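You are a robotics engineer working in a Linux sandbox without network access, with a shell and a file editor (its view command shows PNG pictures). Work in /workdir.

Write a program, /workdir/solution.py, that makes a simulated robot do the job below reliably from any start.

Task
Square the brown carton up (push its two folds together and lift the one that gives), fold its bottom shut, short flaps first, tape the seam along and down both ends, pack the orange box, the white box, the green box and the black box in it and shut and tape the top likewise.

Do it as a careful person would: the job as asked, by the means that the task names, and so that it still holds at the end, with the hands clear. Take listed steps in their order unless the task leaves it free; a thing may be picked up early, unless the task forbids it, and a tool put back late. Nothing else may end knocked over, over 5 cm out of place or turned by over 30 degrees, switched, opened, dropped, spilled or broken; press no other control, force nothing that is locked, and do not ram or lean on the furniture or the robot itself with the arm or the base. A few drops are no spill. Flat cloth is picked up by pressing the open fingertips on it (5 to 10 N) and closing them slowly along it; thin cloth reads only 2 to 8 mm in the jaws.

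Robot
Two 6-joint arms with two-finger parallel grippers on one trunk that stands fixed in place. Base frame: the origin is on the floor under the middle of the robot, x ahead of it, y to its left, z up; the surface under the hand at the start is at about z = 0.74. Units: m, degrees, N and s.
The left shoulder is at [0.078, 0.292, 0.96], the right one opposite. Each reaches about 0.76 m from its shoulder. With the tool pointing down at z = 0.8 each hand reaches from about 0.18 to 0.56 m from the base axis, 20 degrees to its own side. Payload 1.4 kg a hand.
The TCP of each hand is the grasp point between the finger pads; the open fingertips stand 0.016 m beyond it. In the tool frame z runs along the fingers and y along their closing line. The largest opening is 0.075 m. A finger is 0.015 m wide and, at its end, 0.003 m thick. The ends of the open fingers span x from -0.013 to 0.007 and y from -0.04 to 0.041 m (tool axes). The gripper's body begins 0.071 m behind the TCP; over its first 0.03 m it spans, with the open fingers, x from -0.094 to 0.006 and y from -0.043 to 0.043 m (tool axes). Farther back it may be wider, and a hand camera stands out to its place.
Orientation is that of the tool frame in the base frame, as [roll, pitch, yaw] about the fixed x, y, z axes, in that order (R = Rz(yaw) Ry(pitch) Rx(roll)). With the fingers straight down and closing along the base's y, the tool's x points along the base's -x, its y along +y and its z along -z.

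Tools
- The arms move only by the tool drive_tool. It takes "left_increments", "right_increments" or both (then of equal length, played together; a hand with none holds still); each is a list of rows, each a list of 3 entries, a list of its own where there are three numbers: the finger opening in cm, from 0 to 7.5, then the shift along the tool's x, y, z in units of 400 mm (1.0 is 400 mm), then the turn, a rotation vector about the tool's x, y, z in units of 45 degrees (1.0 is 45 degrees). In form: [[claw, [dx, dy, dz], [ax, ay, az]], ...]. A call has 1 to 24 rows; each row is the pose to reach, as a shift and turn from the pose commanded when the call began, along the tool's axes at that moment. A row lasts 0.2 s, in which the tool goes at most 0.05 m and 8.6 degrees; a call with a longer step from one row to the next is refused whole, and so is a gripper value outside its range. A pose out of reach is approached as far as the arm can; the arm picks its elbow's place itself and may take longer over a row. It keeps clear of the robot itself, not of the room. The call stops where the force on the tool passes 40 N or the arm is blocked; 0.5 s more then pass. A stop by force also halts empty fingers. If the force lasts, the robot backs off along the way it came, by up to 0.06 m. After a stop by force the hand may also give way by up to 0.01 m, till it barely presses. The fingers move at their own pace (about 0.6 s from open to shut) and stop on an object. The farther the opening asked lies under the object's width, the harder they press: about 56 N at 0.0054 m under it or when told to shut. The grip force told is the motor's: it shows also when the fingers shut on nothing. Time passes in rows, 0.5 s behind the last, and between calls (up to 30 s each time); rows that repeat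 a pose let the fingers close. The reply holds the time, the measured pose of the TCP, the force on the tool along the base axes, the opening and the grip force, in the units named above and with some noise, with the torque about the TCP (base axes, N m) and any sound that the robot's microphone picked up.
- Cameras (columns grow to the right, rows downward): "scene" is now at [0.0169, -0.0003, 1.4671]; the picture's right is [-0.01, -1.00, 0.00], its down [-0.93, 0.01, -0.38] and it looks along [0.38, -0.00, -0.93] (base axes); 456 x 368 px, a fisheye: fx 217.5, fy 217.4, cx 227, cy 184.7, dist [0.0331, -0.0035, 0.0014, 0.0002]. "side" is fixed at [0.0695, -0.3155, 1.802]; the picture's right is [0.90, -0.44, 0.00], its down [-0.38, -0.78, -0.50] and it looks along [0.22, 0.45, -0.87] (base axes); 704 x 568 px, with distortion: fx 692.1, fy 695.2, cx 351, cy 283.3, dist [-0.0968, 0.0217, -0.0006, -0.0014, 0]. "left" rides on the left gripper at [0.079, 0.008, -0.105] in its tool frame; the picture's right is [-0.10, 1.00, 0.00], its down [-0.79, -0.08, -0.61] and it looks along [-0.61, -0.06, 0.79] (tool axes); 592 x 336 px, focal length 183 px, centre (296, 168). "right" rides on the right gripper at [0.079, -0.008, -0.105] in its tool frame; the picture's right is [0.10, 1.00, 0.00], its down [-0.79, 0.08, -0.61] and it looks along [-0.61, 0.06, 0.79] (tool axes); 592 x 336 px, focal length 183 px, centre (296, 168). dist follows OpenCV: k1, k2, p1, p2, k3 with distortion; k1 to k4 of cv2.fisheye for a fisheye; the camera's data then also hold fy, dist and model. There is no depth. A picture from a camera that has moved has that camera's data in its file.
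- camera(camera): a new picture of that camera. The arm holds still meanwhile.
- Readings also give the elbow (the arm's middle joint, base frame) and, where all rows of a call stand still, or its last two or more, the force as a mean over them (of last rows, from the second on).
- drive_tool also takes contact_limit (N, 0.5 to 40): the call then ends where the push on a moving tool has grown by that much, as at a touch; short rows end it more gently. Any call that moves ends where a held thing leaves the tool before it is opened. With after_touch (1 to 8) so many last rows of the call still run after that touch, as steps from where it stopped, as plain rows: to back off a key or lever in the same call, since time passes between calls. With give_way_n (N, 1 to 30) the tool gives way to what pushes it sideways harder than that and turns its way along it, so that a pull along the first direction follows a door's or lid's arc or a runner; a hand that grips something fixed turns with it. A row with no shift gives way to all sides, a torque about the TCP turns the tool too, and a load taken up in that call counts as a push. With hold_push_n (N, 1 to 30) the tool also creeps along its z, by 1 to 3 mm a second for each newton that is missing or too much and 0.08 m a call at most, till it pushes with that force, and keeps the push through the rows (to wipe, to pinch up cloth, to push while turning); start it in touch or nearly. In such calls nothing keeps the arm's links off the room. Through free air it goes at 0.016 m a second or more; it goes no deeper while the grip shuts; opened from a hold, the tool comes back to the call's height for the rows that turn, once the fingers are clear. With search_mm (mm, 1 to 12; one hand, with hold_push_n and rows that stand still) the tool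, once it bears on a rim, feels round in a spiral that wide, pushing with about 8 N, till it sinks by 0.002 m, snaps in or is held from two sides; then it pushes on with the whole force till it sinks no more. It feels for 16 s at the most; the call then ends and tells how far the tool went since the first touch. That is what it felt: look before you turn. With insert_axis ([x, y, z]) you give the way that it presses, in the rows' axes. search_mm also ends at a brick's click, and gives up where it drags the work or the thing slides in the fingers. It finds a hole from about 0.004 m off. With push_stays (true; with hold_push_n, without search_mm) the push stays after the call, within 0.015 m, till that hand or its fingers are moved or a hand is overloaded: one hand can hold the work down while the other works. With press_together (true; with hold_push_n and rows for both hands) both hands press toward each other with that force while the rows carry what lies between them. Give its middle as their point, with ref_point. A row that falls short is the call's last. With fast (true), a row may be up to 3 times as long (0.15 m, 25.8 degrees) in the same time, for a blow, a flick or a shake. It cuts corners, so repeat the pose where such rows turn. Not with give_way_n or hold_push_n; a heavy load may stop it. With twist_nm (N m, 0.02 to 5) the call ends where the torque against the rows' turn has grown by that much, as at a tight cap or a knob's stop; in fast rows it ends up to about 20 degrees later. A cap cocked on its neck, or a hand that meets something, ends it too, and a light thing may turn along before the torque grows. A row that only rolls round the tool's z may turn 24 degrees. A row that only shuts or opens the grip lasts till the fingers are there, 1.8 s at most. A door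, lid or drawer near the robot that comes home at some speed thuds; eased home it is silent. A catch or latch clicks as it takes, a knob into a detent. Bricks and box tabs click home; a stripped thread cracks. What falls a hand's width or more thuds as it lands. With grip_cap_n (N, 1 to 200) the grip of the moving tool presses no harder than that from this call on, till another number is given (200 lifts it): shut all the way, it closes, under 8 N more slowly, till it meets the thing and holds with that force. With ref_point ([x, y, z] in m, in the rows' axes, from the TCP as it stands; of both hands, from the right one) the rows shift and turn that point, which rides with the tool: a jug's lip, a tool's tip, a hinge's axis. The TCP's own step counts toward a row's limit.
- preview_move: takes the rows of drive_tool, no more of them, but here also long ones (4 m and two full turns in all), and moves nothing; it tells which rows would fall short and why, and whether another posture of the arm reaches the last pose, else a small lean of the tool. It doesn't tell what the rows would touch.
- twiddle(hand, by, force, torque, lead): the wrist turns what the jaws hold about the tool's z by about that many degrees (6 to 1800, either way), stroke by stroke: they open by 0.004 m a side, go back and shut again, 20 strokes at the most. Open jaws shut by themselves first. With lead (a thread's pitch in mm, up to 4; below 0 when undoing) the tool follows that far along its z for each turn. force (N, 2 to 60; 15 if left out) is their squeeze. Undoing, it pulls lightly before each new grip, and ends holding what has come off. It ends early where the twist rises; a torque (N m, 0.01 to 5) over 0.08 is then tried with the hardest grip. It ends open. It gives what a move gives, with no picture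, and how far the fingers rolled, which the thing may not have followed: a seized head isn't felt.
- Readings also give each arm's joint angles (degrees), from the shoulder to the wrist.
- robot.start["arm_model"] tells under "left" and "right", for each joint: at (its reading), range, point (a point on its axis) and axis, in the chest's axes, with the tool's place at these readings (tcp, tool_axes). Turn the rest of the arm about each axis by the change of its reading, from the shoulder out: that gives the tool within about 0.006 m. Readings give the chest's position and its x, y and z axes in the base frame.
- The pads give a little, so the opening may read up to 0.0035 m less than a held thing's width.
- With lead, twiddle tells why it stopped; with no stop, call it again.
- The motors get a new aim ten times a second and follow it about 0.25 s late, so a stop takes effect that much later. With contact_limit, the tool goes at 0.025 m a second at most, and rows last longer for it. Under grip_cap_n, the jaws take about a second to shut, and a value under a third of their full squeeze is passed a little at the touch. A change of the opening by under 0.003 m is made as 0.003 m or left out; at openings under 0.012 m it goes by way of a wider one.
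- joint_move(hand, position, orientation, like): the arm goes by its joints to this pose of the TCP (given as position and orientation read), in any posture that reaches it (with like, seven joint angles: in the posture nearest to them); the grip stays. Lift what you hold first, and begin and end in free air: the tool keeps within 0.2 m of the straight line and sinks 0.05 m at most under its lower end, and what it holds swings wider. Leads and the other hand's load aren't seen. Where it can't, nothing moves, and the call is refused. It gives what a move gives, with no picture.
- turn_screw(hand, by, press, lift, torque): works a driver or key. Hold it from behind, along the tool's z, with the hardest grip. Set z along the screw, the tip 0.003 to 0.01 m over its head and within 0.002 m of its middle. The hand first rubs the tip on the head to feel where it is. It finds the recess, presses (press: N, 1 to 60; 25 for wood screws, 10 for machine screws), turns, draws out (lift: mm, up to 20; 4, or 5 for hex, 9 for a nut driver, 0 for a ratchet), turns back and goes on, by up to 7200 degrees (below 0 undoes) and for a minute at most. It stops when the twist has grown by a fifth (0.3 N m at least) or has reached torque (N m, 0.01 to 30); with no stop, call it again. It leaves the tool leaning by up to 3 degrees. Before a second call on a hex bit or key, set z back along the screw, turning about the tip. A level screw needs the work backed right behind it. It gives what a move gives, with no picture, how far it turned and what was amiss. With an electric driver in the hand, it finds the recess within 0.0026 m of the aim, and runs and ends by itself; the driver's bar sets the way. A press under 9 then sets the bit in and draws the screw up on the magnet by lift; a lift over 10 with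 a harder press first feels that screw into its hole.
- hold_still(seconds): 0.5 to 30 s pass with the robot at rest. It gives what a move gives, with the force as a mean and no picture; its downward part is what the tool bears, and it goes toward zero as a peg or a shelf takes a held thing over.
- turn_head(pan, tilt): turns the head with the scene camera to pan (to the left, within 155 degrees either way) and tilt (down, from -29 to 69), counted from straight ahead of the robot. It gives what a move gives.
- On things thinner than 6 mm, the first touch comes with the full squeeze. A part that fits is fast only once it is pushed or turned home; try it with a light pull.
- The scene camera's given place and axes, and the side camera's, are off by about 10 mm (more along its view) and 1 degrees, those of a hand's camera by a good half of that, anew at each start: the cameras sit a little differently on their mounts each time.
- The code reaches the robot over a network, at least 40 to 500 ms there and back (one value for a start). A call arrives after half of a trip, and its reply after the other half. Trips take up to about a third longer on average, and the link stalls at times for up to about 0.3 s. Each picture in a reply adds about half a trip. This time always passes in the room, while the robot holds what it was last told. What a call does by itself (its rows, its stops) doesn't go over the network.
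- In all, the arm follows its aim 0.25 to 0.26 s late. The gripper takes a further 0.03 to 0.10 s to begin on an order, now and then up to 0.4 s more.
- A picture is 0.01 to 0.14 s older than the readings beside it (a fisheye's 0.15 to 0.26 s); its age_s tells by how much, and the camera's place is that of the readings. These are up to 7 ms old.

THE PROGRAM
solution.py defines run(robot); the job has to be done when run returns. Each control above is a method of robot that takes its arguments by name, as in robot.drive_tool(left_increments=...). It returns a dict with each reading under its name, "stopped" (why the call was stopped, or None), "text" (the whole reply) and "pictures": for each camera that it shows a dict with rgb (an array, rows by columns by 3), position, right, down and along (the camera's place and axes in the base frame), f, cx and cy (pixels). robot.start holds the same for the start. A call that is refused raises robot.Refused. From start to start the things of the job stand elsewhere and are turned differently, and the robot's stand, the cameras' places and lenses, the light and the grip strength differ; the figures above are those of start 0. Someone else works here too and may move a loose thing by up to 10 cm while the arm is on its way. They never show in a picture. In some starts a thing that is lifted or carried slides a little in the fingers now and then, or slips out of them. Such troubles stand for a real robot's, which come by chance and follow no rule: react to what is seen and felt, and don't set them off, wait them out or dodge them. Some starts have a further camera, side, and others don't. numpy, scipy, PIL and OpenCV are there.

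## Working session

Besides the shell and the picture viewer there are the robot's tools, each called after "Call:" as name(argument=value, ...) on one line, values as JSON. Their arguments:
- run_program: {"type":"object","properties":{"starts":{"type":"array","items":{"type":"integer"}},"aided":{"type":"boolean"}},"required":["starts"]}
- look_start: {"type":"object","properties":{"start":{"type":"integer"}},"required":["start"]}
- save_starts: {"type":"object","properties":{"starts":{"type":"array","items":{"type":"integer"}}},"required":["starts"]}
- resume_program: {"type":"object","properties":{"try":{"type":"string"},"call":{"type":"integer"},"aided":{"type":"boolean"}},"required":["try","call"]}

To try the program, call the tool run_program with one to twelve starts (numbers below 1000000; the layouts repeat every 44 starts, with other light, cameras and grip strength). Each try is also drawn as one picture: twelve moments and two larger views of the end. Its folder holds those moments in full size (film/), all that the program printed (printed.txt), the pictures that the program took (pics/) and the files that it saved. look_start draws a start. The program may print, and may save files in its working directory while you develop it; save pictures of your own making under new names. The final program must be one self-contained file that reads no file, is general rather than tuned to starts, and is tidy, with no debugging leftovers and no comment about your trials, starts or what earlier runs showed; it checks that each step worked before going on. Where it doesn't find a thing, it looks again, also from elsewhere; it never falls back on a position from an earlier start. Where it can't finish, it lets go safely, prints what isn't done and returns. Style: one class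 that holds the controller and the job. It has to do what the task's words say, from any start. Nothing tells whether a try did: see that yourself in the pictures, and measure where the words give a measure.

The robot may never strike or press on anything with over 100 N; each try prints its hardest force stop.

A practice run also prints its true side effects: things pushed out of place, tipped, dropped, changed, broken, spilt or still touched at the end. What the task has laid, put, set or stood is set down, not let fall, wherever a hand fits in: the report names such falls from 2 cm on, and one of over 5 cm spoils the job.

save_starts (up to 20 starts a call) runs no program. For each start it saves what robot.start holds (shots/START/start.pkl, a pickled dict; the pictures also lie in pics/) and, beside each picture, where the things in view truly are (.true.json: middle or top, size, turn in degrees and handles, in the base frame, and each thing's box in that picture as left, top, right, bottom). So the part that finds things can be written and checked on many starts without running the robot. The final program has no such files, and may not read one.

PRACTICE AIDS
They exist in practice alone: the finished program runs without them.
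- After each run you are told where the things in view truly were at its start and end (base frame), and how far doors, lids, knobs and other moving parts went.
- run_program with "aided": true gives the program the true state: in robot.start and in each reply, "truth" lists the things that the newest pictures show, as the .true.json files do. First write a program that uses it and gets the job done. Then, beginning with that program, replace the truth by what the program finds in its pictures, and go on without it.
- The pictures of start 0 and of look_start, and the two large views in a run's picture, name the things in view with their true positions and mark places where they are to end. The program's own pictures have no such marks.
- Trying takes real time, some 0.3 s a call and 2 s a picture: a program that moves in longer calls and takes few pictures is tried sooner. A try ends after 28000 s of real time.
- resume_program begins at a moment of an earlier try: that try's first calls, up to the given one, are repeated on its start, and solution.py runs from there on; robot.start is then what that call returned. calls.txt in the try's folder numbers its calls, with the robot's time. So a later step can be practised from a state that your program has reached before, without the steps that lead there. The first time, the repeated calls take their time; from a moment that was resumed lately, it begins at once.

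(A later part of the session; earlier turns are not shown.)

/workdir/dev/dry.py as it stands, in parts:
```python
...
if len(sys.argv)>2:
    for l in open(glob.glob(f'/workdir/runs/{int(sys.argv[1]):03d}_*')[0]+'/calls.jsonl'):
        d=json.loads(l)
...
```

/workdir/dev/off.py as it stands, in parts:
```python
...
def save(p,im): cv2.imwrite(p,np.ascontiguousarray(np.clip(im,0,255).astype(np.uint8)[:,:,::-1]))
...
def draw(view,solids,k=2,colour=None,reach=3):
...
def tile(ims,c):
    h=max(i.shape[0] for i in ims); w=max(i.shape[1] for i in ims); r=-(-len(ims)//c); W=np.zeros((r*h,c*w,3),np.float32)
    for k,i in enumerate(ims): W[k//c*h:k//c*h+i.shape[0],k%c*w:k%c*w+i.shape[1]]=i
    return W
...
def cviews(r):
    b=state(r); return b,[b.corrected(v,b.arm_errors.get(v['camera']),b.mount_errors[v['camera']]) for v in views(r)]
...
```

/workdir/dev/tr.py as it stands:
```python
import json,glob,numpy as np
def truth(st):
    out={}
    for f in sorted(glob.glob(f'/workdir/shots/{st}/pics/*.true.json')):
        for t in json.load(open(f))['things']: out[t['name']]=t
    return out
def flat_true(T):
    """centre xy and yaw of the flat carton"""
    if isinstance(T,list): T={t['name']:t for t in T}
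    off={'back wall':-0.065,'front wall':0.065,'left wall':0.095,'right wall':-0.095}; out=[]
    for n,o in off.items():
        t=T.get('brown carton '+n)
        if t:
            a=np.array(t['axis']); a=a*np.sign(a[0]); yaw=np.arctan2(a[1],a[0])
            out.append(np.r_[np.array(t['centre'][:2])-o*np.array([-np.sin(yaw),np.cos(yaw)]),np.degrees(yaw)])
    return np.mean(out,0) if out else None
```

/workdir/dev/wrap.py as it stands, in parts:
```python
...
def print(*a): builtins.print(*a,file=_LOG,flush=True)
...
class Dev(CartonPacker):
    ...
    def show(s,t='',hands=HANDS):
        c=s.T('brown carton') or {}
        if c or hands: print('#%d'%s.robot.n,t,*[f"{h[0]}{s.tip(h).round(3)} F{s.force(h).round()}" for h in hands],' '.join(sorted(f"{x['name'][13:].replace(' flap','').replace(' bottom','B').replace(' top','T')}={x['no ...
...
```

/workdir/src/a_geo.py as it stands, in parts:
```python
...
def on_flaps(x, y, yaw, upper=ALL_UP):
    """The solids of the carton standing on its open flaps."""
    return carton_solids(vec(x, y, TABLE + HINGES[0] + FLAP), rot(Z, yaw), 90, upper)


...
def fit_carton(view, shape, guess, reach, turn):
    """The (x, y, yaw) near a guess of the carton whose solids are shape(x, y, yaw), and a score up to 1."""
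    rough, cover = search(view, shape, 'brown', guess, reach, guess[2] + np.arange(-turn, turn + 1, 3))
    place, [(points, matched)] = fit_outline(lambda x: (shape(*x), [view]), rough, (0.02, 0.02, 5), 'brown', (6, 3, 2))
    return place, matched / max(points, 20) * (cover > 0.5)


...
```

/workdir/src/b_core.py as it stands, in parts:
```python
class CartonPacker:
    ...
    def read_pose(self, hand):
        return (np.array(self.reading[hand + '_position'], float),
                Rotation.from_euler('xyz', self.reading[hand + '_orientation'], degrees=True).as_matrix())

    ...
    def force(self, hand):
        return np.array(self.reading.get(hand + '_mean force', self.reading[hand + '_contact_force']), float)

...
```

```bash
cd /workdir; for s in 26 0 1 2; do echo "=== $s"; cut -c1-240 runs/065_start$s/log.txt; done
```

```text
=== 26
   carton [0.373 0.017 1.19 ] 0.98 
   carton [0.373 0.017 1.216] 0.98 
   calib [2317 2186]
== MARK calibrated call 35 t=72
   carton [0.374 0.015 0.358] 0.95 
== MARK stock call 39 t=72
   pick white right [52.     0.    -0.01   0.022] 0.0462 True
   pick white right [0.    0.    0.    0.014] 0.0464 True
   pick black left [0.    0.    0.    0.014] 0.0464 True
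   pick black right [0.    0.    0.    0.014] 0.0464 True
   pick green left [44.     8.    -0.009  0.014] 0.0469 True
   pick green right [0.    0.    0.    0.014] 0.0464 True
   turn
   pick orange right [ 4.     0.    -0.001  0.014] 0.0464 True
== MARK lined call 176 t=325
   carton [0.374 0.015 0.304] 0.94 
   confirm [-0.  0.  0.] [97 91]
   carton [ 0.374 -0.047 -0.137] 0.91 
   confirm [0. 0. 0.] [109  99]
   carton [ 0.381 -0.017 -1.267] 0.91 {'fold': 90}
== MARK squared call 219 t=425
   carton [ 0.381 -0.017 -1.194] 0.92 {'fold': 90}
   confirm [ 0.  0. -0.] [61 57]
   carton [  0.406  -0.001 -25.698] 0.53 {'upper': (0, 0, 0, 0)}
   carton [  0.408   0.001 -25.983] 0.56 {'upper': (0, 0, 0, 0)}
== MARK stood call 238 t=456
   carton [  0.406   0.001 -26.415] 0.55 {'upper': (0, 0, 0, 0)}
   carton [  0.418  -0.006 -23.761] 0.49 {'upper': (0, 95, 0, 95)}
   confirm [ 2. -2.  1.] [42 34]
#246 STOPPED stopped in row 20 (left hand): the force on the tool passed its limit at 45 N (the readings are from after the
#246 FAILED bottom | stopped in row 20 (left hand): the force on the tool passed its limit at 45 N (the reading | play<play<move<follow<push_short_flaps<push_short_flaps<fold_short_flaps<fold_bottom
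#246  l[0.353 0.023 0.907] F[-3.  2. 17.] r[ 0.45  -0.04   0.907] F[-3. -4.  6.] backB=-17 frontB=-17 leftB=72 right wall=83 rightB=73 [0.369, -0.059, 0.851] -26.0 90
!! joint limit right -15.9 [ 27.  59.  13. 104.  65. -39.] move<back_off<let_go
   carton [  0.386  -0.005 -60.611] 0.00 {'upper': (0, 0, 0, 0)}
   carton [  0.409  -0.001 -26.27 ] 0.60 {'upper': (0, 95, 0, 95)}
   confirm [-4.  3. -0.] [56 30]
#258 STOPPED stopped in row 19 (left hand): the force on the tool passed its limit at 45 N (the readings are from after the
#258 FAILED bottom | stopped in row 19 (left hand): the force on the tool passed its limit at 45 N (the reading | play<play<move<follow<push_short_flaps<push_short_flaps<fold_short_flaps<fold_bottom
#258  l[0.355 0.018 0.905] F[-5.  4. 15.] r[ 0.444 -0.04   0.905] F[ 6. -1.  9.] backB=-14 frontB=-13 leftB=77 right wall=85 rightB=78 [0.37, -0.055, 0.851] -27.0 90
!! joint limit right -16.9 [ 26.  59.  13. 105.  63. -41.] move<back_off<let_go
   carton [  0.38   -0.003 -60.655] 0.00 {'upper': (0, 0, 0, 0)}
   carton [  0.406  -0.    -25.379] 0.61 {'upper': (0, 95, 0, 95)}
   confirm [-6.  3. -0.] [58 27]
#272 short frontB=-9 leftB=168 right wall=87 rightB=164 [0.37, -0.057, 0.851] -27.0 90
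   carton [  0.407   0.003 -24.669] 0.64 {'upper': (0, 95, 0, 95)}
   confirm [-0. -0. -0.] [81 50]
#286 long backB=91 backT=-3 frontB=91 frontT=5 leftB=103 right wall=87 rightB=102 [0.372, -0.063, 0.851] -24.0 90
== MARK bottom call 290 t=580
   carton [  0.406   0.    -24.238] 0.89 {'upper': (52, 95, 52, 95)}
   carton [  0.408  -0.    -23.81 ] 0.84 {'upper': (90, 95, 90, 95)}
   gunfit [ 0.412  0.334 11.487] [67 63]
   gun left [-3. -3. -1.] [-3. -2. -0.]
   carton [  0.405  -0.    -24.216] 0.89 {'upper': (52, 95, 52, 95)}
   carton [  0.407  -0.    -23.83 ] 0.85 {'upper': (90, 95, 90, 95)}
!! joint limit left -1.0 [25. 55. 30. 89. 50. 93.] swing<hold_flaps<tape_seam
   confirm [ 1. -0.  0.] [68 60]
   carton [  0.408   0.005 -23.95 ] 0.98 {'upper': (90, 95, 90, 95)}
   gun right [ 0.  2. -1.] [ 0.  2. -2.]
== MARK held call 323 t=637
   tape -108,1,-1/-3,-7 -104,1,-1/-5,-6 -102,8,12/-5,-7* -102,6,22/-5,-7 -102,3,32/-5,-7* -102,1,42/-5,-6 -103,-1,47/-4,-6 -99,3,54/-2,-6 -89,4,61/-1,-5 -82,1,57/-1,2* -80,-2,57/-2,4 -75,-3,57/-2,4* -63,-2,57/-2,3 -52,-2,56/-3,5* -43,0,56/-
== MARK down call 362 t=697
   cut 4 
   gun right [ 1.  3. -3.] [ 1.  4. -3.]
   carton [  0.406  -0.003 -24.245] 0.90 {'upper': (90, 95, 90, 95)}
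   cover 1.00
   cover 1.00
   cover 1.00
== MARK tape1 call 404 t=774
   carton [  0.406  -0.003 -24.168] 0.89 {'upper': (90, 95, 90, 95)}
   confirm [-0.  0. -0.] [75 66]
   carton [  0.423  -0.015 -24.97 ] 0.91 {'upper': (0, 0, 0, 0)}
== MARK over call 423 t=814
   carton [  0.423  -0.015 -24.952] 0.91 {'upper': (0, 0, 0, 0)}
   confirm [ 0. -0. -0.] [67 62]
   carton [  0.389   0.001 -26.738] 0.95 {'upper': (0, 0, 0, 0)}
   pick orange right [10.     0.     0.015  0.019] 0.0462 True
   confirm [ 0.  0. -0.] [65 62]
   in carton ('orange', [-59, -20, 8], 2, 2)
== MARK orange call 466 t=888
   carton [  0.389   0.001 -26.932] 0.96 {'upper': (0, 0, 0, 0)}
   pick white right [10.     0.     0.015  0.019] 0.0462 True
   confirm [0. 0. 0.] [64 61]
   in carton ('orange', [-60, -19, 8], 1, 1) ('white', [-2, -17, 4], 0, 0)
== MARK white call 495 t=933
   carton [  0.39    0.001 -26.904] 0.95 {'upper': (0, 0, 0, 0)}
   pick green right [10.     0.     0.015  0.019] 0.0462 True
   confirm [ 0.  0. -0.] [66 64]
   in carton ('orange', [-60, -19, 7], 1, 0) ('white', [-2, -17, 4], 0, 0) ('green', [-59, -14, 41], 1, 0)
== MARK green call 525 t=980
   carton [  0.39    0.001 -26.975] 0.95 {'upper': (0, 0, 0, 0)}
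   pick black right [10.     0.     0.015  0.019] 0.0462 True
   confirm [ 0.  0. -0.] [64 61]
   in carton ('orange', [-60, -19, 7], 1, 0) ('white', [-2, -17, 4], 0, 0) ('green', [-62, -12, 41], -2, 0) ('black', [-4, -16, 38], 0, 0)
== MARK black call 555 t=1026
   carton [  0.39    0.001 -26.974] 0.94 {'upper': (0, 0, 0, 0)}
   carton [  0.39    0.001 -27.003] 0.75 {'upper': (0, 95, 0, 60)}
   confirm [-0. -0. -0.] [60 55]
#566 short backB=90 frontB=90 leftB=96 leftT=164 right wall=87 rightB=90 rightT=103 [0.364, -0.062, 0.787] 153.0 90
#575 long backB=90 frontB=90 frontT=91 leftB=96 leftT=97 right wall=87 rightB=90 rightT=105 [0.364, -0.062, 0.787] 153.0 90
#585 long backB=90 backT=90 frontB=90 frontT=91 leftB=96 leftT=98 right wall=87 rightB=90 rightT=92 [0.364, -0.062, 0.787] 153.0 90
== MARK top call 589 t=1110
   carton [  0.391   0.001 -26.89 ] 0.97 {'upper': (52, 95, 52, 95)}
   carton [  0.391   0.001 -26.899] 0.82 {'upper': (90, 95, 90, 95)}
   gunfit [ 0.411  0.335 12.328] [70 66]
   gun left [-3. -2. -0.] [-3. -1. -1.]
   carton [  0.391   0.001 -26.872] 0.98 {'upper': (52, 95, 52, 95)}
   carton [  0.391   0.001 -26.872] 0.84 {'upper': (90, 95, 90, 95)}
   confirm [-0.  0.  0.] [75 72]
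   carton [  0.392   0.001 -26.306] 0.96 {'upper': (90, 95, 90, 95)}
   gun right [ 3.  3. -1.] [ 3.  2. -2.]
== MARK held call 622 t=1166
   tape -105,1,-1/-2,-3* -101,2,0/-5,-4 -100,7,13/-5,-7*! -100,4,24/-6,-6 -100,2,34/-6,-6* -100,2,42/-4,-8 -101,2,48/-2,-7 -98,3,54/-2,-7 -97,-1,56/-2,-6 -95,0,61/-1,-6 -78,3,66/0,-6 -76,1,59/0,6* -73,0,59/-2,4 -64,-2,59/-2,4* -54,-2,59/-2,
== MARK down call 664 t=1231
   cut 4 
   gun right [ 2.  3. -7.] [ 2.  4. -2.]
   carton [  0.392   0.001 -26.418] 0.80 {'upper': (90, 95, 90, 95)}
   cover 1.00
   cover 1.00
   cover 1.00
== MARK tape2 call 706 t=1309
The carton is packed, and shut and taped at both ends.
=== 0
   carton [ 0.239  0.091 10.223] 0.91 
#10 left hand out of reach, a row 12 (row 12: the arm would meet the robot's body; short by 0.002 m and 5.0 degrees)
#10 FAILED calibrated | left hand out of reach, approached as far as the arm can | play<play<swing<survey<calibrate
#10  l[0.155 0.167 0.929] F[-0. -1.  1.] r[ 0.165 -0.528  0.999] F[-0. -2. -0.]    
#11 left hand out of reach, a row 1 (row 1: the arm would meet the robot's body; short by 0.019 m and 0.0 degrees)
   carton [ 0.239  0.091 10.202] 0.90 
#23 left hand out of reach, a row 12 (row 12: the arm would meet the robot's body; short by 0.002 m and 6.0 degrees)
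#23 FAILED calibrated | left hand out of reach, approached as far as the arm can | play<play<swing<survey<calibrate
#23  l[0.153 0.167 0.928] F[ 1. -1.  1.] r[ 0.163 -0.524  0.999] F[ 0. -1.  0.]    
#24 left hand out of reach, a row 1 (row 1: the arm would meet the robot's body; short by 0.019 m and 0.0 degrees)
   carton [ 0.239  0.091 10.213] 0.91 
#36 left hand out of reach, a row 12 (row 12: the arm would meet the robot's body; short by 0.002 m and 6.0 degrees)
#36 FAILED calibrated | left hand out of reach, approached as far as the arm can | play<play<swing<survey<calibrate
#36  l[0.153 0.167 0.929] F[-0. -0.  1.] r[ 0.163 -0.524  0.999] F[ 0. -1.  1.]    
#37 left hand out of reach, a row 1 (row 1: the arm would meet the robot's body; short by 0.015 m and 0.0 degrees)
Stopped, as left hand out of reach, approached as far as the arm can. Not done: calibrated, stock, lined, squared, stood, bottom, tape1, over, orange, white, green, black, top, tape2.
=== 1
   carton [  0.335  -0.032 -15.785] 0.99 
   carton [  0.335  -0.032 -15.813] 1.00 
   calib [1676 1544]
== MARK calibrated call 27 t=51
   carton [  0.317  -0.031 -17.399] 0.97 
== MARK stock call 31 t=51
   pick orange right [0.    0.    0.    0.014] 0.0464 True
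   pick white right [16.     0.    -0.003  0.014] 0.0751 False
   pick white right [36.     0.    -0.007  0.014] 0.0463 True
   pick black left [0.    0.    0.    0.014] 0.0464 True
   pick black right [0.    0.    0.    0.014] 0.0464 True
   see green right [11.  3. -1.] 0.87 
   pick green right [52.     0.     0.002  0.022] 0.0463 True
   pick green right [0.    0.    0.    0.014] 0.0464 True
== MARK lined call 153 t=255
   carton [  0.292  -0.041 -18.068] 1.00 
   confirm [ 0. -0.  0.] [71 70]
   carton [ 0.346 -0.039 -0.404] 0.98 
   confirm [ 0. -0.  0.] [109 106]
   carton [ 0.346  0.017 -2.349] 0.96 {'fold': 90}
== MARK squared call 195 t=350
   carton [ 0.346  0.017 -2.451] 0.95 {'fold': 90}
   confirm [ 0.  0. -0.] [62 60]
   carton [  0.404   0.006 -25.982] 0.63 {'upper': (0, 0, 0, 0)}
== MARK stood call 210 t=378
   carton [  0.404   0.006 -26.068] 0.64 {'upper': (0, 0, 0, 0)}
   carton [  0.413   0.001 -24.163] 0.53 {'upper': (0, 95, 0, 95)}
   confirm [-0. -1.  1.] [45 37]
#217 STOPPED stopped in row 20 (left hand): the force on the tool passed its limit at 45 N (the readings are from after the
#217 FAILED bottom | stopped in row 20 (left hand): the force on the tool passed its limit at 45 N (the reading | play<play<move<follow<push_short_flaps<push_short_flaps<fold_short_flaps<fold_bottom
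#217  l[0.357 0.028 0.906] F[-3.  2. 17.] r[ 0.454 -0.026  0.906] F[ 4. -0.  8.] backB=-12 frontB=-9 frontT=-6 leftB=75 right wall=85 rightB=78 [0.368, -0.045, 0.851] -26.0 90
!! joint limit right -15.3 [ 26.  59.  14. 103.  62. -44.] move<back_off<let_go
   carton [  0.41    0.003 -24.085] 0.00 {'upper': (0, 0, 0, 0)}
   carton [  0.406   0.005 -25.983] 0.53 {'upper': (0, 95, 0, 95)}
   carton [  0.411   0.003 -24.267] 0.44 {'upper': (0, 0, 0, 0)}
   carton [  0.407   0.005 -25.988] 0.56 {'upper': (0, 95, 0, 95)}
   confirm [-5.  3. -0.] [57 31]
#232 STOPPED stopped in row 19 (left hand): the force on the tool passed its limit at 48 N (the readings are from after the
#232 FAILED bottom | stopped in row 19 (left hand): the force on the tool passed its limit at 48 N (the reading | play<play<move<follow<push_short_flaps<push_short_flaps<fold_short_flaps<fold_bottom
#232  l[0.355 0.027 0.905] F[-4.  2. 15.] r[ 0.444 -0.034  0.908] F[ 2. -1.  6.] backB=-12 frontB=-9 frontT=-5 leftB=76 right wall=85 rightB=78 [0.367, -0.044, 0.851] -27.0 90
!! joint limit right -18.0 [ 25.  59.  14. 106.  61. -46.] move<back_off<let_go
   carton [  0.409   0.006 -24.225] 0.00 {'upper': (0, 0, 0, 0)}
   carton [  0.406   0.006 -24.647] 0.60 {'upper': (0, 95, 0, 95)}
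   confirm [-5.  4. -1.] [55 30]
#246 short frontB=-6 leftB=168 right wall=87 rightB=163 [0.366, -0.049, 0.852] -26.0 90
   carton [  0.405   0.011 -24.745] 0.64 {'upper': (0, 95, 0, 95)}
   confirm [-0. -1.  1.] [78 53]
#259 FAILED bottom | a long flap did not fold | push_long_flaps<push_long_flaps<fold_bottom
#259  l[0.427 0.044 0.916] F[4. 6. 1.] r[ 0.391 -0.029  0.928] F[-4. -5.  2.] backB=8 frontB=67 frontT=11 leftB=99 right wall=87 rightB=96 [0.357, -0.07, 0.85] -24.0 86
Stopped, as a long flap did not fold. Not done: bottom, tape1, over, orange, white, green, black, top, tape2.
=== 2
   carton [0.312 0.141 6.716] 0.71 
#16 left hand out of reach, a row 6 (row 6: the arm would meet the robot's body; short by 0.013 m and 7.0 degrees)
#16 FAILED calibrated | left hand out of reach, approached as far as the arm can | play<play<swing<survey<calibrate
#16  l[0.196 0.231 0.92 ] F[-0.  0. -1.] r[ 0.164 -0.527  0.999] F[-0. -0.  0.]    
   carton [0.312 0.141 6.716] 0.70 
#35 left hand out of reach, a row 6 (row 6: the arm would meet the robot's body; short by 0.013 m and 7.0 degrees)
#35 FAILED calibrated | left hand out of reach, approached as far as the arm can | play<play<swing<survey<calibrate
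#35  l[0.194 0.23  0.924] F[-0. -1. -0.] r[ 0.163 -0.524  1.   ] F[ 0. -1.  2.]    
   carton [0.312 0.141 6.806] 0.73 
#54 left hand out of reach, a row 6 (row 6: the arm would meet the robot's body; short by 0.013 m and 7.0 degrees)
#54 FAILED calibrated | left hand out of reach, approached as far as the arm can | play<play<swing<survey<calibrate
#54  l[0.194 0.229 0.924] F[-1. -2. -2.] r[ 0.163 -0.525  0.999] F[-0. -0.  0.]    
Stopped, as left hand out of reach, approached as far as the arm can. Not done: calibrated, stock, lined, squared, stood, bottom, tape1, over, orange, white, green, black, top, tape2.
```

```bash
cd /workdir; grep -n "def at_flap" -A75 /tmp/src_ctx8/d_makeup.py; cat dev/off.py
```

```text
154:    def at_flap(self, hand, carton, wall, angle, axes, force=0, out=0.05, off=0.003, along=0, across=0):
155-        """The aim for a fingertip that presses on the outside of an upper flap, folded in by an angle."""
156-        centre, frame = carton
157-        normal = frame @ rot(Z, 90 * wall) @ -Y
158-        hinge = centre + normal * ((WIDTH, LENGTH)[wall % 2] + CARD) / 2 + HINGES[wall] * Z
159-        fold = rot(np.cross(Z, normal), -angle)
160-        point = hinge + fold @ (out * Z + off * normal) + along * frame[:, wall % 2]
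161-        return self.poke(hand, point, axes, across * frame[:, 1] - force * fold @ normal)
162-
163-    def at_far_flap(self, carton, angle, force=0, **where):
164-        axes = facing(RIGHT, np.interp(angle, (100, 135, 165), (25, 12, -3)), 12, bearing(carton[1][:, 1]))
165-        return self.at_flap(RIGHT, carton, 1, angle, axes, force, along=-0.02, **where)
166-
167-    def at_long_flap(self, hand, carton, angle, force=0, out=0.048, off=0.004, **where):
168-        wall, skew = (2, 10) if hand == LEFT else (0, 0)
169-        axes = facing(hand, np.interp(angle, (10, 90), (65, 42)), 15, bearing(carton[1][:, 0]) + skew)
170-        return self.at_flap(hand, carton, wall, angle, axes, force, out, off, 0.008, **where)
171-
172-    def push_short_flaps(self, stage, seconds):
173-        """Folds both short flaps at once through stage(angle, force), and holds them at the end."""
174-        self.swing(**stage(0, out=0.11, off=0.035))
175-        self.move(**stage(0, off=0.02))
176-        self.settle(**stage(0, off=0.009))
177-        self.follow([stage(angle, np.interp(angle, (0, 25, 120, 165), (0, 2.5, 2.5, 4))) for angle in range(0, 166, 15)],
178-                    step=0.007, hold=1)
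179-        self.show('short')
180-        self.wait(seconds)
181-
182-    def fold_short_flaps(self, carton):
183-        """Folds both short flaps in, and far enough down that they stay level."""
184-        def stage(angle, force=0, **where):
185-            axes = facing(LEFT, np.interp(angle, (100, 135, 165), (28, 15, 0)), 15, bearing(carton[1][:, 1]), -35)
186-            return {LEFT: self.at_flap(LEFT, carton, 3, angle, axes, force, along=-0.008, **where),
187-                    RIGHT: self.at_far_flap(carton, angle, force, **where)}
188-        self.push_short_flaps(stage, 3)
189-        self.follow([stage(angle) for angle in range(150, 59, -15)], step=0.012)
190-        self.move(**stage(60, out=0.07, off=0.09))
191-
192-    def push_long_flaps(self, carton, hands, steadying=lambda across: {}):
193-        """Folds the long flaps of some hands flat; steadying(across) aims a hand that takes up their sideways push."""
194-        def stage(angle, force=0, **where):
195-            return {hand: self.at_long_flap(hand, carton, angle, force, **where) for hand in hands}
196-        self.swing(**stage(0, out=0.13, off=0.05))
197-        self.move(**stage(0, off=0.03))
198-        self.settle(**stage(0, off=0.012))
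199-        for group in (((0, 0), (5, 2), (12, 4), (20, 6)), ((30, 6), (45, 5)), ((60, 5), (75, 5), (92, 6))):
200-            self.follow([stage(angle, force) | steadying(force * np.cos(np.radians(angle))) for angle, force in group],
201-                        step=0.006, hold=1)
202-            self.show(group[-1])
203-
204-    def release_long_flaps(self, carton):
205-        self.wait(8)
206-        self.follow([{hand: self.at_long_flap(hand, carton, angle) for hand in HANDS} for angle in (90, 75, 60, 45, 30)],
207-                    step=0.01)
208-        self.move(**{hand: self.at_long_flap(hand, carton, 30, out=0.09, off=0.05) for hand in HANDS})
209-        self.park(*HANDS)
210-
211-    def fold_bottom(self):
212-        self.fold_short_flaps(self.find_carton(on_flaps))
213-        self.park(*HANDS)
214-        self.push_long_flaps(self.find_carton(on_flaps, (0, 95, 0, 95)), HANDS)
215-        self.release_long_flaps(self.carton)
216-
217-    def fold_top(self):
218-        """The boxes stop the near short flap from taking a set, so the left hand holds it down for the first long flap."""
219-        carton = self.find_carton(upright)
220-
221-        def near(angle, force=0, **where):
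222-            axes = facing(LEFT, 0, np.interp(angle, (30, 90), (45, 32)), bearing(carton[1][:, 0]) - 12)
223-            return self.at_flap(LEFT, carton, 3, min(angle, 98), axes, force, along=0.022, **where)
224-        self.push_short_flaps(lambda *push, **where: {LEFT: near(*push, **where),
225-                                                      RIGHT: self.at_far_flap(carton, *push, **where)}, 4)
226-        self.move(near(98, 18), [self.at_far_flap(carton, angle) for angle in range(150, 59, -15)], step=0.012)
227-        self.move(right=self.at_far_flap(carton, 60, out=0.07, off=0.09))
228-        self.show('held'); self.mark('topshort')
229-        self.push_long_flaps(carton, [RIGHT], lambda across: {LEFT: near(98, 18, across=-across)})
# offline: exec the sources
import glob,pickle,sys,json
sys.path.insert(0,'/workdir/dev')
exec(''.join(open(f).read() for f in sorted(glob.glob('/workdir/src/[a-y]_*.py'))))
np.set_printoptions(precision=4,suppress=True,linewidth=220)
from tr import truth,flat_true
def save(p,im): cv2.imwrite(p,np.ascontiguousarray(np.clip(im,0,255).astype(np.uint8)[:,:,::-1]))
class Fake:
    def __init__(s,st): s.start=pickle.load(open(f'/workdir/shots/{st}/start.pkl','rb'))
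    def camera(s,camera): return s.start
def rundir(n): return glob.glob('/workdir/runs/'+('%03d_start%d'%n if isinstance(n,tuple) else f'{int(n):03d}_*'))[0]
def views(n):
    vs=pickle.load(open(rundir(n)+'/views.pkl','rb'))
    for v in vs: v['rgb']=balanced(v['rgb'])
    return vs
def state(n,call=None):
    f=open(rundir(n)+'/states.pkl','rb'); got=None
    try:
        while True:
            x=pickle.load(f)
            if call is None or x['n']==call or x['step']==call: got=x
    except EOFError: pass
    b=CartonPacker(Fake(int(rundir(n).split('start')[1])%44)); vars(b).update(got['vars']); return b
def draw(view,solids,k=2,colour=None,reach=3):
    im=view['rgb'].copy(); im[view['clear']==0]=im[view['clear']==0]*0.6+(60,0,60)
    im=cv2.resize(im,None,fx=k,fy=k,interpolation=cv2.INTER_CUBIC)
    if solids:
        w,n=outline(view,solids); px=project(view,w@np.concatenate(solids))
        off=find_edges(view,px,n,colour,reach) if colour and len(px) else np.zeros(len(px))
        for p,o in zip(px,off):
            cv2.circle(im,tuple(np.rint(((p+0.5)*k-0.5)*8).astype(int)),8,(255,255,0) if abs(o)<1.2 else (255,0,0),-1,shift=3)
    return im
def tile(ims,c):
    h=max(i.shape[0] for i in ims); w=max(i.shape[1] for i in ims); r=-(-len(ims)//c); W=np.zeros((r*h,c*w,3),np.float32)
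    for k,i in enumerate(ims): W[k//c*h:k//c*h+i.shape[0],k%c*w:k%c*w+i.shape[1]]=i
    return W
def remask(b,v):
    if v['camera'] in HANDS:
        h=v['camera']; sol=[block((0.1, y, 0.86), (0.16, y + 0.1, 0.9)) for y in np.arange(-0.4, 0.35, 0.1)]+[placed(s,*forward(h,v['joints'])) for s in hand_solids(0.075)[:3]]
    else: sol=[block((0.1, y, 0.86), (0.16, y + 0.1, 0.9)) for y in np.arange(-0.4, 0.35, 0.1)]
    v['clear']=v['clear']&(255-cv2.dilate(shadow(v,sol),np.ones((9,9),np.uint8)))

def cviews(r):
    b=state(r); return b,[b.corrected(v,b.arm_errors.get(v['camera']),b.mount_errors[v['camera']]) for v in views(r)]
def unfold(carton,vnear,vlid,vfar,k=1):
    c,F=carton; ys=np.arange(0.075,-0.075,-0.001/k); e,t=LENGTH/2+CARD,HINGES[0]+CARD/2; out=[]
    for v,pts in ((vnear,[(-e,z) for z in np.arange(-0.05,t,0.001/k)]),(vlid,[(x,t) for x in np.arange(-e,e,0.001/k)]),(vfar,[(e,z) for z in np.arange(t,-0.05,-0.001/k)])):
        P=np.array([[(x,y,z) for x,z in pts] for y in ys]); out+=[sample(v['rgb'],project(v,placed(P,c,F))),np.zeros((len(ys),2,3),np.float32)]
    return np.hstack(out)
```

View /workdir/runs/065_start1/film.png

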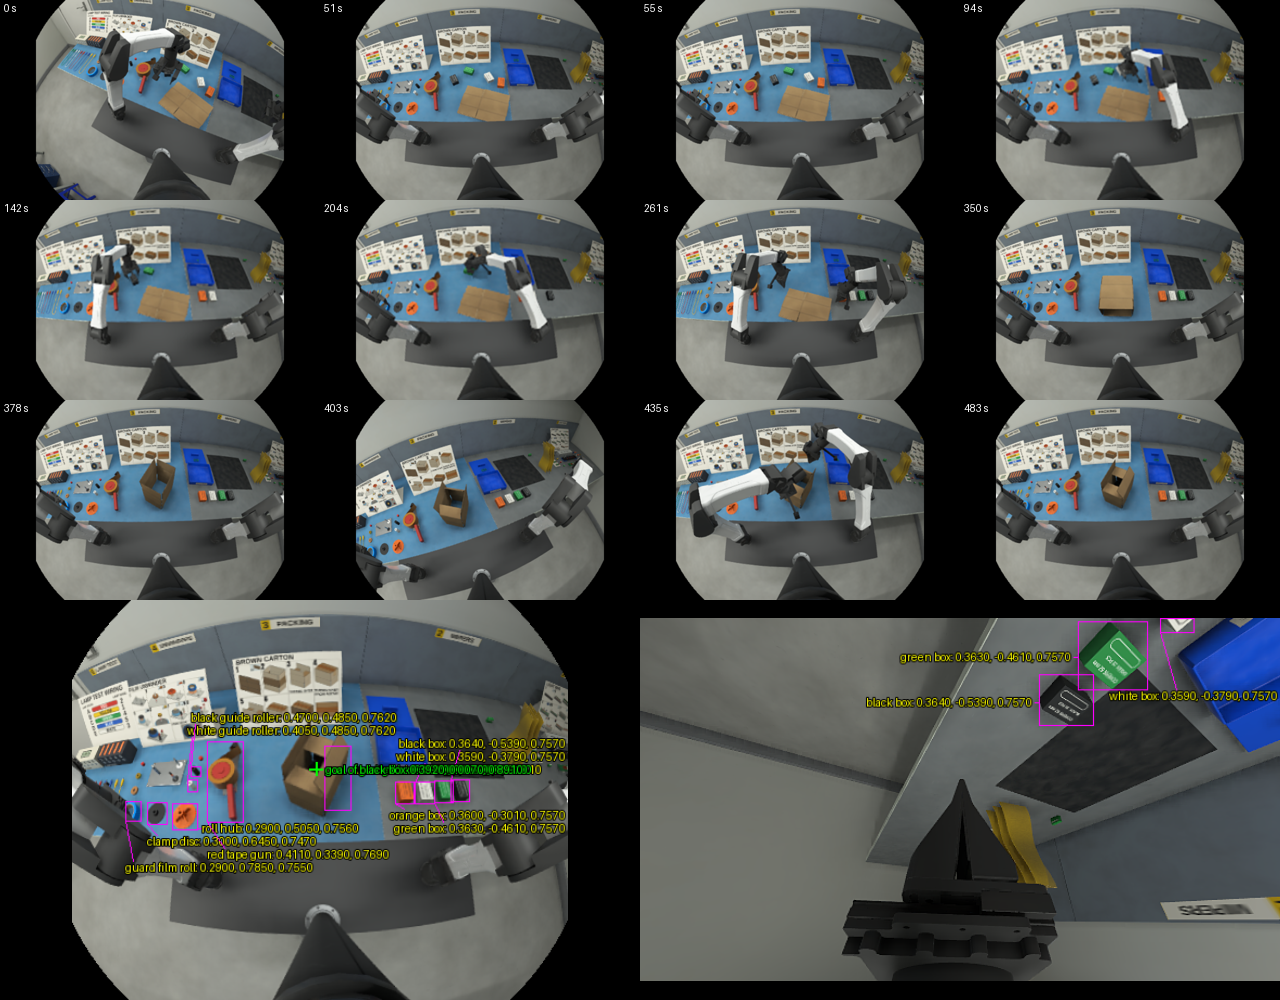

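```bash
cd /workdir; grep -a "short\|long\|stood\|carton \[" runs/058_*/log.txt runs/048_*/log.txt | cut -c1-250 | head -20; cat > /tmp/t.py <<'E'
exec(open('/workdir/dev/off.py').read())
ims=[]
for r,ns in (((65,26),(238,240,243)),((65,1),(210,211,214))):
    b,vs=cviews(r)
    print([ (v['n'],v['why'][-3:]) for v in vs if ns[0]-3<=v['n']<=ns[-1]+3])
    for v in [v for v in vs if ns[0]-1<=v['n']<=ns[-1]+1 and v['camera']=='scene'][-2:]:
        p,sc=fit_carton(v,on_flaps,b.spot,0.14,36); print(v['n'],p,sc,[(k[13:],t['now']) for k,t in v['truth'].items() if 'now' in t])
        im=draw(v,on_flaps(*p),4,'brown'); ims.append(im[350:900,600:1250])
save('/workdir/v/a.png',tile(ims,2))
E
python3 /tmp/t.py
```

```text
runs/058_start26/log.txt:   carton [0.3724 0.0144 0.2688] 0.91 116 115
runs/058_start26/log.txt:   carton [ 0.372  -0.0474 -0.092 ] 0.92 118 116
runs/048_start26/log.txt:stood [  0.3967  -0.0042 -27.1625  85.6933  -0.2089  -5.3733] [[91 81]] (None, np.float64(0.0), None)
runs/048_start26/log.txt:== MARK stood call 71 t=170
runs/048_start26/log.txt:short [  0.3962   0.0019 -23.4472  88.7977  -0.6672  -7.2996] [[96 80]] (None, np.float64(0.0), None)
runs/048_start26/log.txt:== MARK short call 86 t=211
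runs/048_start26/log.txt:long [  0.3957  -0.0003 -23.3944  89.2593  53.7889  53.3867] [[84 80]] (None, np.float64(0.0), None)
[(235, ['seek_carton', 'seek', 'viewpoints']), (237, ['seek_carton', 'seek', 'viewpoints']), (239, ['seek_carton', 'seek', 'viewpoints']), (242, ['push_short_flaps', 'push_short_flaps', 'confirm_carton'])]
239 [  0.4063   0.0005 -26.3959] 0.5647058823529412 []
242 [  0.4093  -0.0021 -25.3932] 0.0 [('right bottom flap', -0.0), ('left bottom flap', 0.0), ('right wall', 80.5), ('left wall', 80.5), ('front bottom flap', 0.1), ('back bottom flap', -8.9), ('back wall', 99.5), ('right top flap', -0.0), ('left top flap', 1.1), ('front top flap', 1.4)]
[(210, ['seek_carton', 'seek', 'viewpoints']), (211, ['seek_carton', 'seek', 'viewpoints']), (214, ['push_short_flaps', 'push_short_flaps', 'confirm_carton'])]
211 [  0.404    0.0058 -26.0337] 0.6470588235294118 []
214 [  0.404    0.0042 -24.6514] 0.0 [('right bottom flap', -0.0), ('left bottom flap', 0.0), ('right wall', 81.8), ('left wall', 81.8), ('front bottom flap', 0.2), ('back bottom flap', -7.9), ('back wall', 98.2), ('right top flap', -0.0), ('left top flap', 1.2), ('front top flap', 1.5)]
```

View /workdir/v/a.png

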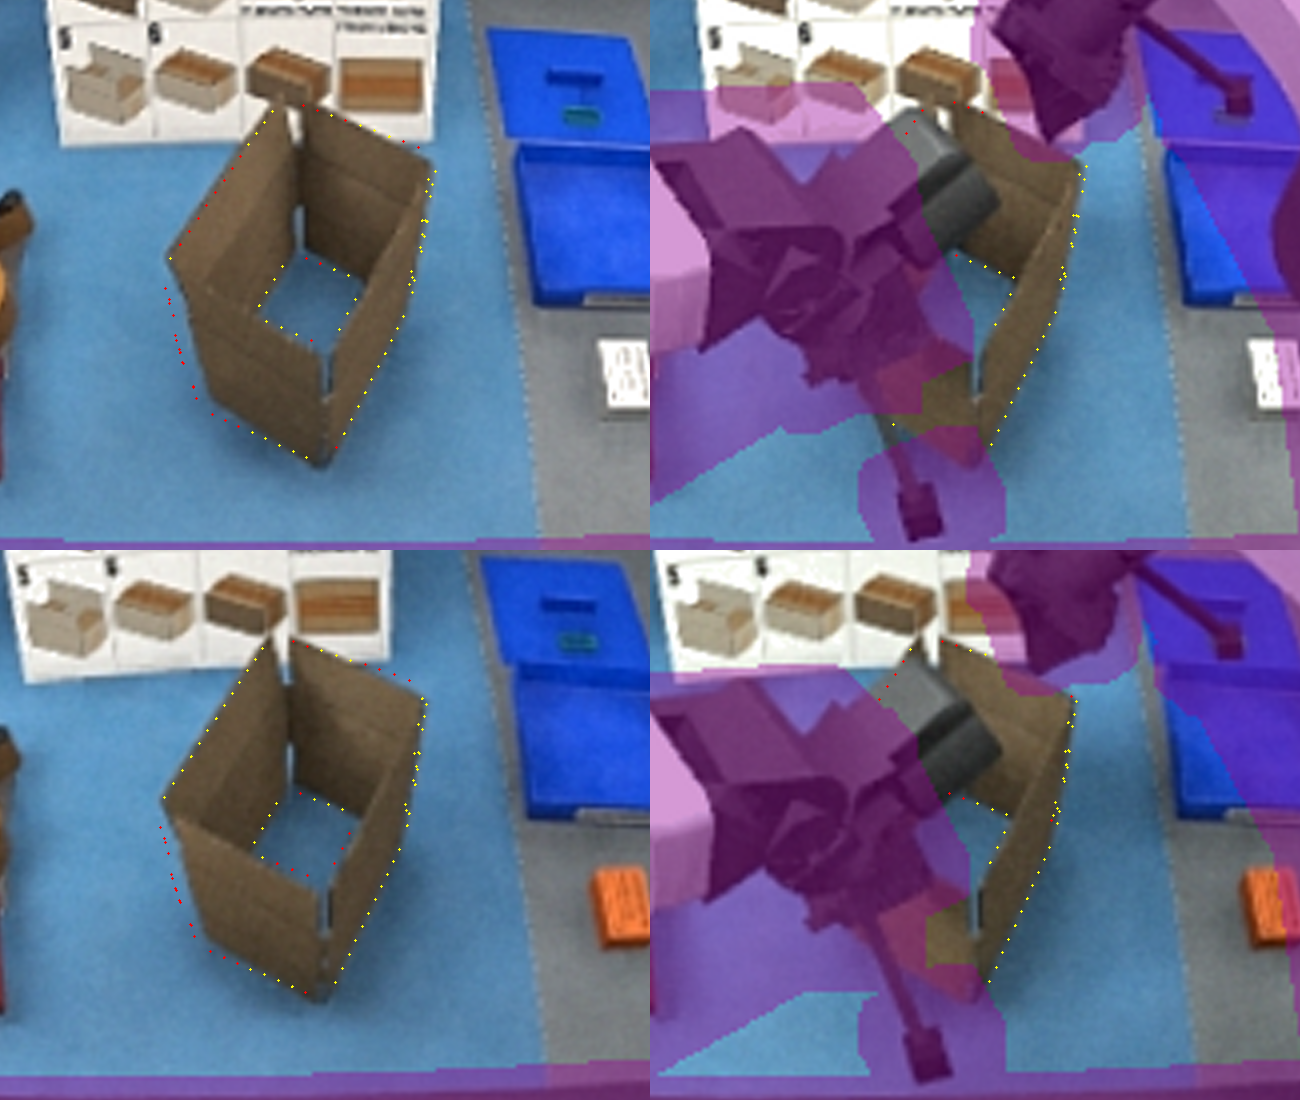

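```bash
cd /workdir; cat > dev/hist.py <<'E'
# hist.py run start from to : truth of carton joints per call
import sys,json,glob,numpy as np
d=glob.glob('/workdir/runs/%03d_start%s'%(int(sys.argv[1]),sys.argv[2]))[0]; last=None
for l in open(d+'/calls.jsonl'):
    x=json.loads(l); r=x['r']
    if not int(sys.argv[3])<=x['n']<=int(sys.argv[4]): continue
    T={t['name']:t for t in r.get('truth',[])} if r.get('truth') else {}
    s=' '.join(sorted(f"{k[13:].replace(' flap','').replace(' bottom','B').replace(' top','T')}={t['now']:.0f}" for k,t in T.items() if 'now' in t and abs(t['now'])>1.5 and 'left wall' not in k and 'back wall' not in k))
    c=T.get('brown carton',{})
    f=lambda h:'%s%s F%s'%(h[0],np.round(r[h+'_position'],3).tolist(),np.round(r.get(h+'_mean force',r[h+'_contact_force'])).astype(int).tolist()) if h+'_position' in r else ''
    if x['name']!='camera': print(x['n'],x['name'][:5],'t%.0f'%r.get('clock',0),f('left'),f('right'),s,c.get('centre',''),c.get('yaw',''),c.get('tilt',''))
E
python3 dev/hist.py 65 1 180 218; grep -a "stood\|squared\|short" runs/05[89]_*/log.txt | cut -c1-250
```

```text
180 drive t298 l[0.339, 0.126, 0.759] F[-2, 0, 1] r[0.34, -0.211, 0.761] F[0, 0, 0] right wall=2   
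181 drive t300 l[0.341, 0.12, 0.76] F[-2, 12, 3] r[0.338, -0.203, 0.761] F[2, -8, 2] right wall=2   
182 drive t302 l[0.341, 0.118, 0.76] F[2, 13, 4] r[0.341, -0.201, 0.791] F[1, -12, -1] right wall=2   
183 drive t304 l[0.341, 0.116, 0.76] F[3, 25, 10] r[0.341, -0.197, 0.795] F[-1, -21, 3] right wall=16   
184 drive t306 l[0.342, 0.114, 0.761] F[-4, 32, 6] r[0.34, -0.195, 0.797] F[1, -30, 6] right wall=17   
185 drive t310 l[0.341, 0.13, 0.757] F[0, 4, 2] r[0.342, -0.144, 0.867] F[1, -8, 8] right wall=58   
186 drive t313 l[0.341, 0.13, 0.756] F[0, 4, 0] r[0.342, -0.037, 0.871] F[-2, -3, 5] leftT=4 right wall=124   
187 drive t316 l[0.348, 0.212, 0.956] F[1, 0, -1] r[0.344, -0.036, 0.869] F[-1, -2, 2] right wall=122   
188 drive t317 l[0.343, 0.214, 0.957] F[1, 0, 0] r[0.345, -0.021, 0.858] F[-2, -1, 2] right wall=130   
189 drive t319 l[0.343, 0.214, 0.957] F[1, 0, 0] r[0.345, -0.012, 0.85] F[-2, -6, 10] right wall=135   
190 drive t320 l[0.343, 0.214, 0.957] F[1, 0, 0] r[0.344, -0.011, 0.849] F[1, -15, 25] right wall=135   
191 hold_ t341 l[0.343, 0.214, 0.957] F[1, 0, 0] r[0.344, -0.006, 0.849] F[2, -11, 22] right wall=135   
192 drive t345 l[0.343, 0.214, 0.957] F[1, -1, 0] r[0.344, -0.116, 0.845] F[3, 2, 0] right wall=92   
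193 drive t346 l[0.343, 0.214, 0.957] F[0, 0, 0] r[0.348, -0.148, 0.95] F[0, 0, -1] right wall=92   
194 drive t350 l[0.165, 0.521, 1.014] F[1, 3, 1] r[0.164, -0.522, 1.012] F[1, -2, 1]    
197 drive t356 l[0.214, 0.03, 0.972] F[0, -1, 1] r[0.162, -0.522, 1.012] F[0, -1, 1] right wall=92   
198 drive t358 l[0.213, 0.029, 0.905] F[0, -1, 2] r[0.162, -0.522, 1.012] F[0, 0, 0] right wall=92   
200 drive t359 l[0.238, 0.021, 0.889] F[0, 3, 0] r[0.162, -0.522, 1.012] F[1, -2, 0] right wall=92   
201 drive t362 l[0.252, 0.015, 0.93] F[1, -1, -1] r[0.162, -0.522, 1.012] F[1, 0, 0] backB=-29 frontT=6 right wall=94   
202 drive t366 l[0.419, 0.054, 0.982] F[-2, 2, -1] r[0.162, -0.522, 1.012] F[0, 0, 0] backB=-11 right wall=91   
203 drive t367 l[0.424, 0.053, 0.966] F[1, 0, 2] r[0.162, -0.522, 1.012] F[0, 0, 0] backB=-9 frontT=2 right wall=86   
204 drive t369 l[0.426, 0.052, 0.963] F[1, 0, 2] r[0.162, -0.522, 1.012] F[1, -1, 0] backB=-8 frontT=2 right wall=84   
205 drive t370 l[0.427, 0.052, 0.962] F[0, 1, 2] r[0.162, -0.522, 1.012] F[0, -1, 0] backB=-8 frontT=2 right wall=83   
206 drive t371 l[0.426, 0.052, 0.958] F[0, 1, 8] r[0.162, -0.522, 1.012] F[0, 0, 0] backB=-7 frontT=4 right wall=82   
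207 drive t373 l[0.425, 0.052, 0.957] F[0, 1, 2] r[0.162, -0.522, 1.012] F[0, -1, 0] backB=-8 right wall=82   
208 drive t374 l[0.412, 0.071, 1.018] F[-1, 0, -2] r[0.162, -0.522, 1.012] F[0, 0, 0] backB=-8 right wall=82   
209 drive t378 l[0.165, 0.524, 1.014] F[1, 2, 0] r[0.162, -0.522, 1.012] F[1, 0, 0]    
212 drive t384 l[0.257, 0.036, 1.025] F[1, -1, 1] r[0.51, -0.085, 1.013] F[-2, 0, 1] backB=-8 right wall=82 [0.359, -0.052, 0.851] -26.0 90
213 drive t385 l[0.269, 0.032, 0.97] F[0, -1, 0] r[0.495, -0.076, 0.952] F[-4, -1, -1] backB=-8 right wall=82 [0.359, -0.052, 0.851] -26.0 90
215 drive t386 l[0.281, 0.028, 0.97] F[-2, 1, -1] r[0.49, -0.071, 0.955] F[-2, 0, 0] backB=-8 right wall=82 [0.359, -0.052, 0.851] -26.0 90
216 drive t387 l[0.282, 0.026, 0.969] F[0, 0, 1] r[0.488, -0.072, 0.953] F[-3, -1, -2] backB=-8 right wall=82 [0.359, -0.052, 0.851] -26.0 90
217 drive t392 l[0.335, 0.008, 0.93] F[-3, 2, 17] r[0.454, -0.041, 0.92] F[4, 0, 8] backB=-12 frontB=-9 frontT=-6 leftB=75 right wall=85 rightB=78 [0.368, -0.045, 0.851] -26.0 90
218 drive t394 l[0.327, 0.005, 1.002] F[0, 0, 0] r[0.452, -0.043, 0.92] F[3, 0, 7] backB=-12 backT=5 frontB=-6 frontT=-3 leftB=37 right wall=86 rightB=79 [0.367, -0.048, 0.851] -27.0 90
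runs/059_start26/log.txt:== MARK squared call 226 t=432
runs/059_start26/log.txt:== MARK stood call 238 t=460
runs/059_start26/log.txt:#247 short l[0.324 0.026 0.847] F[ 1.4  0.5 -0.6] r[ 0.464 -0.065  0.844] F[-0.9  2.4  0.6] backB=-7 leftB=167 right wall=88 rightB=166 [0.369, -0.064, 0.852] -26.0 90
```

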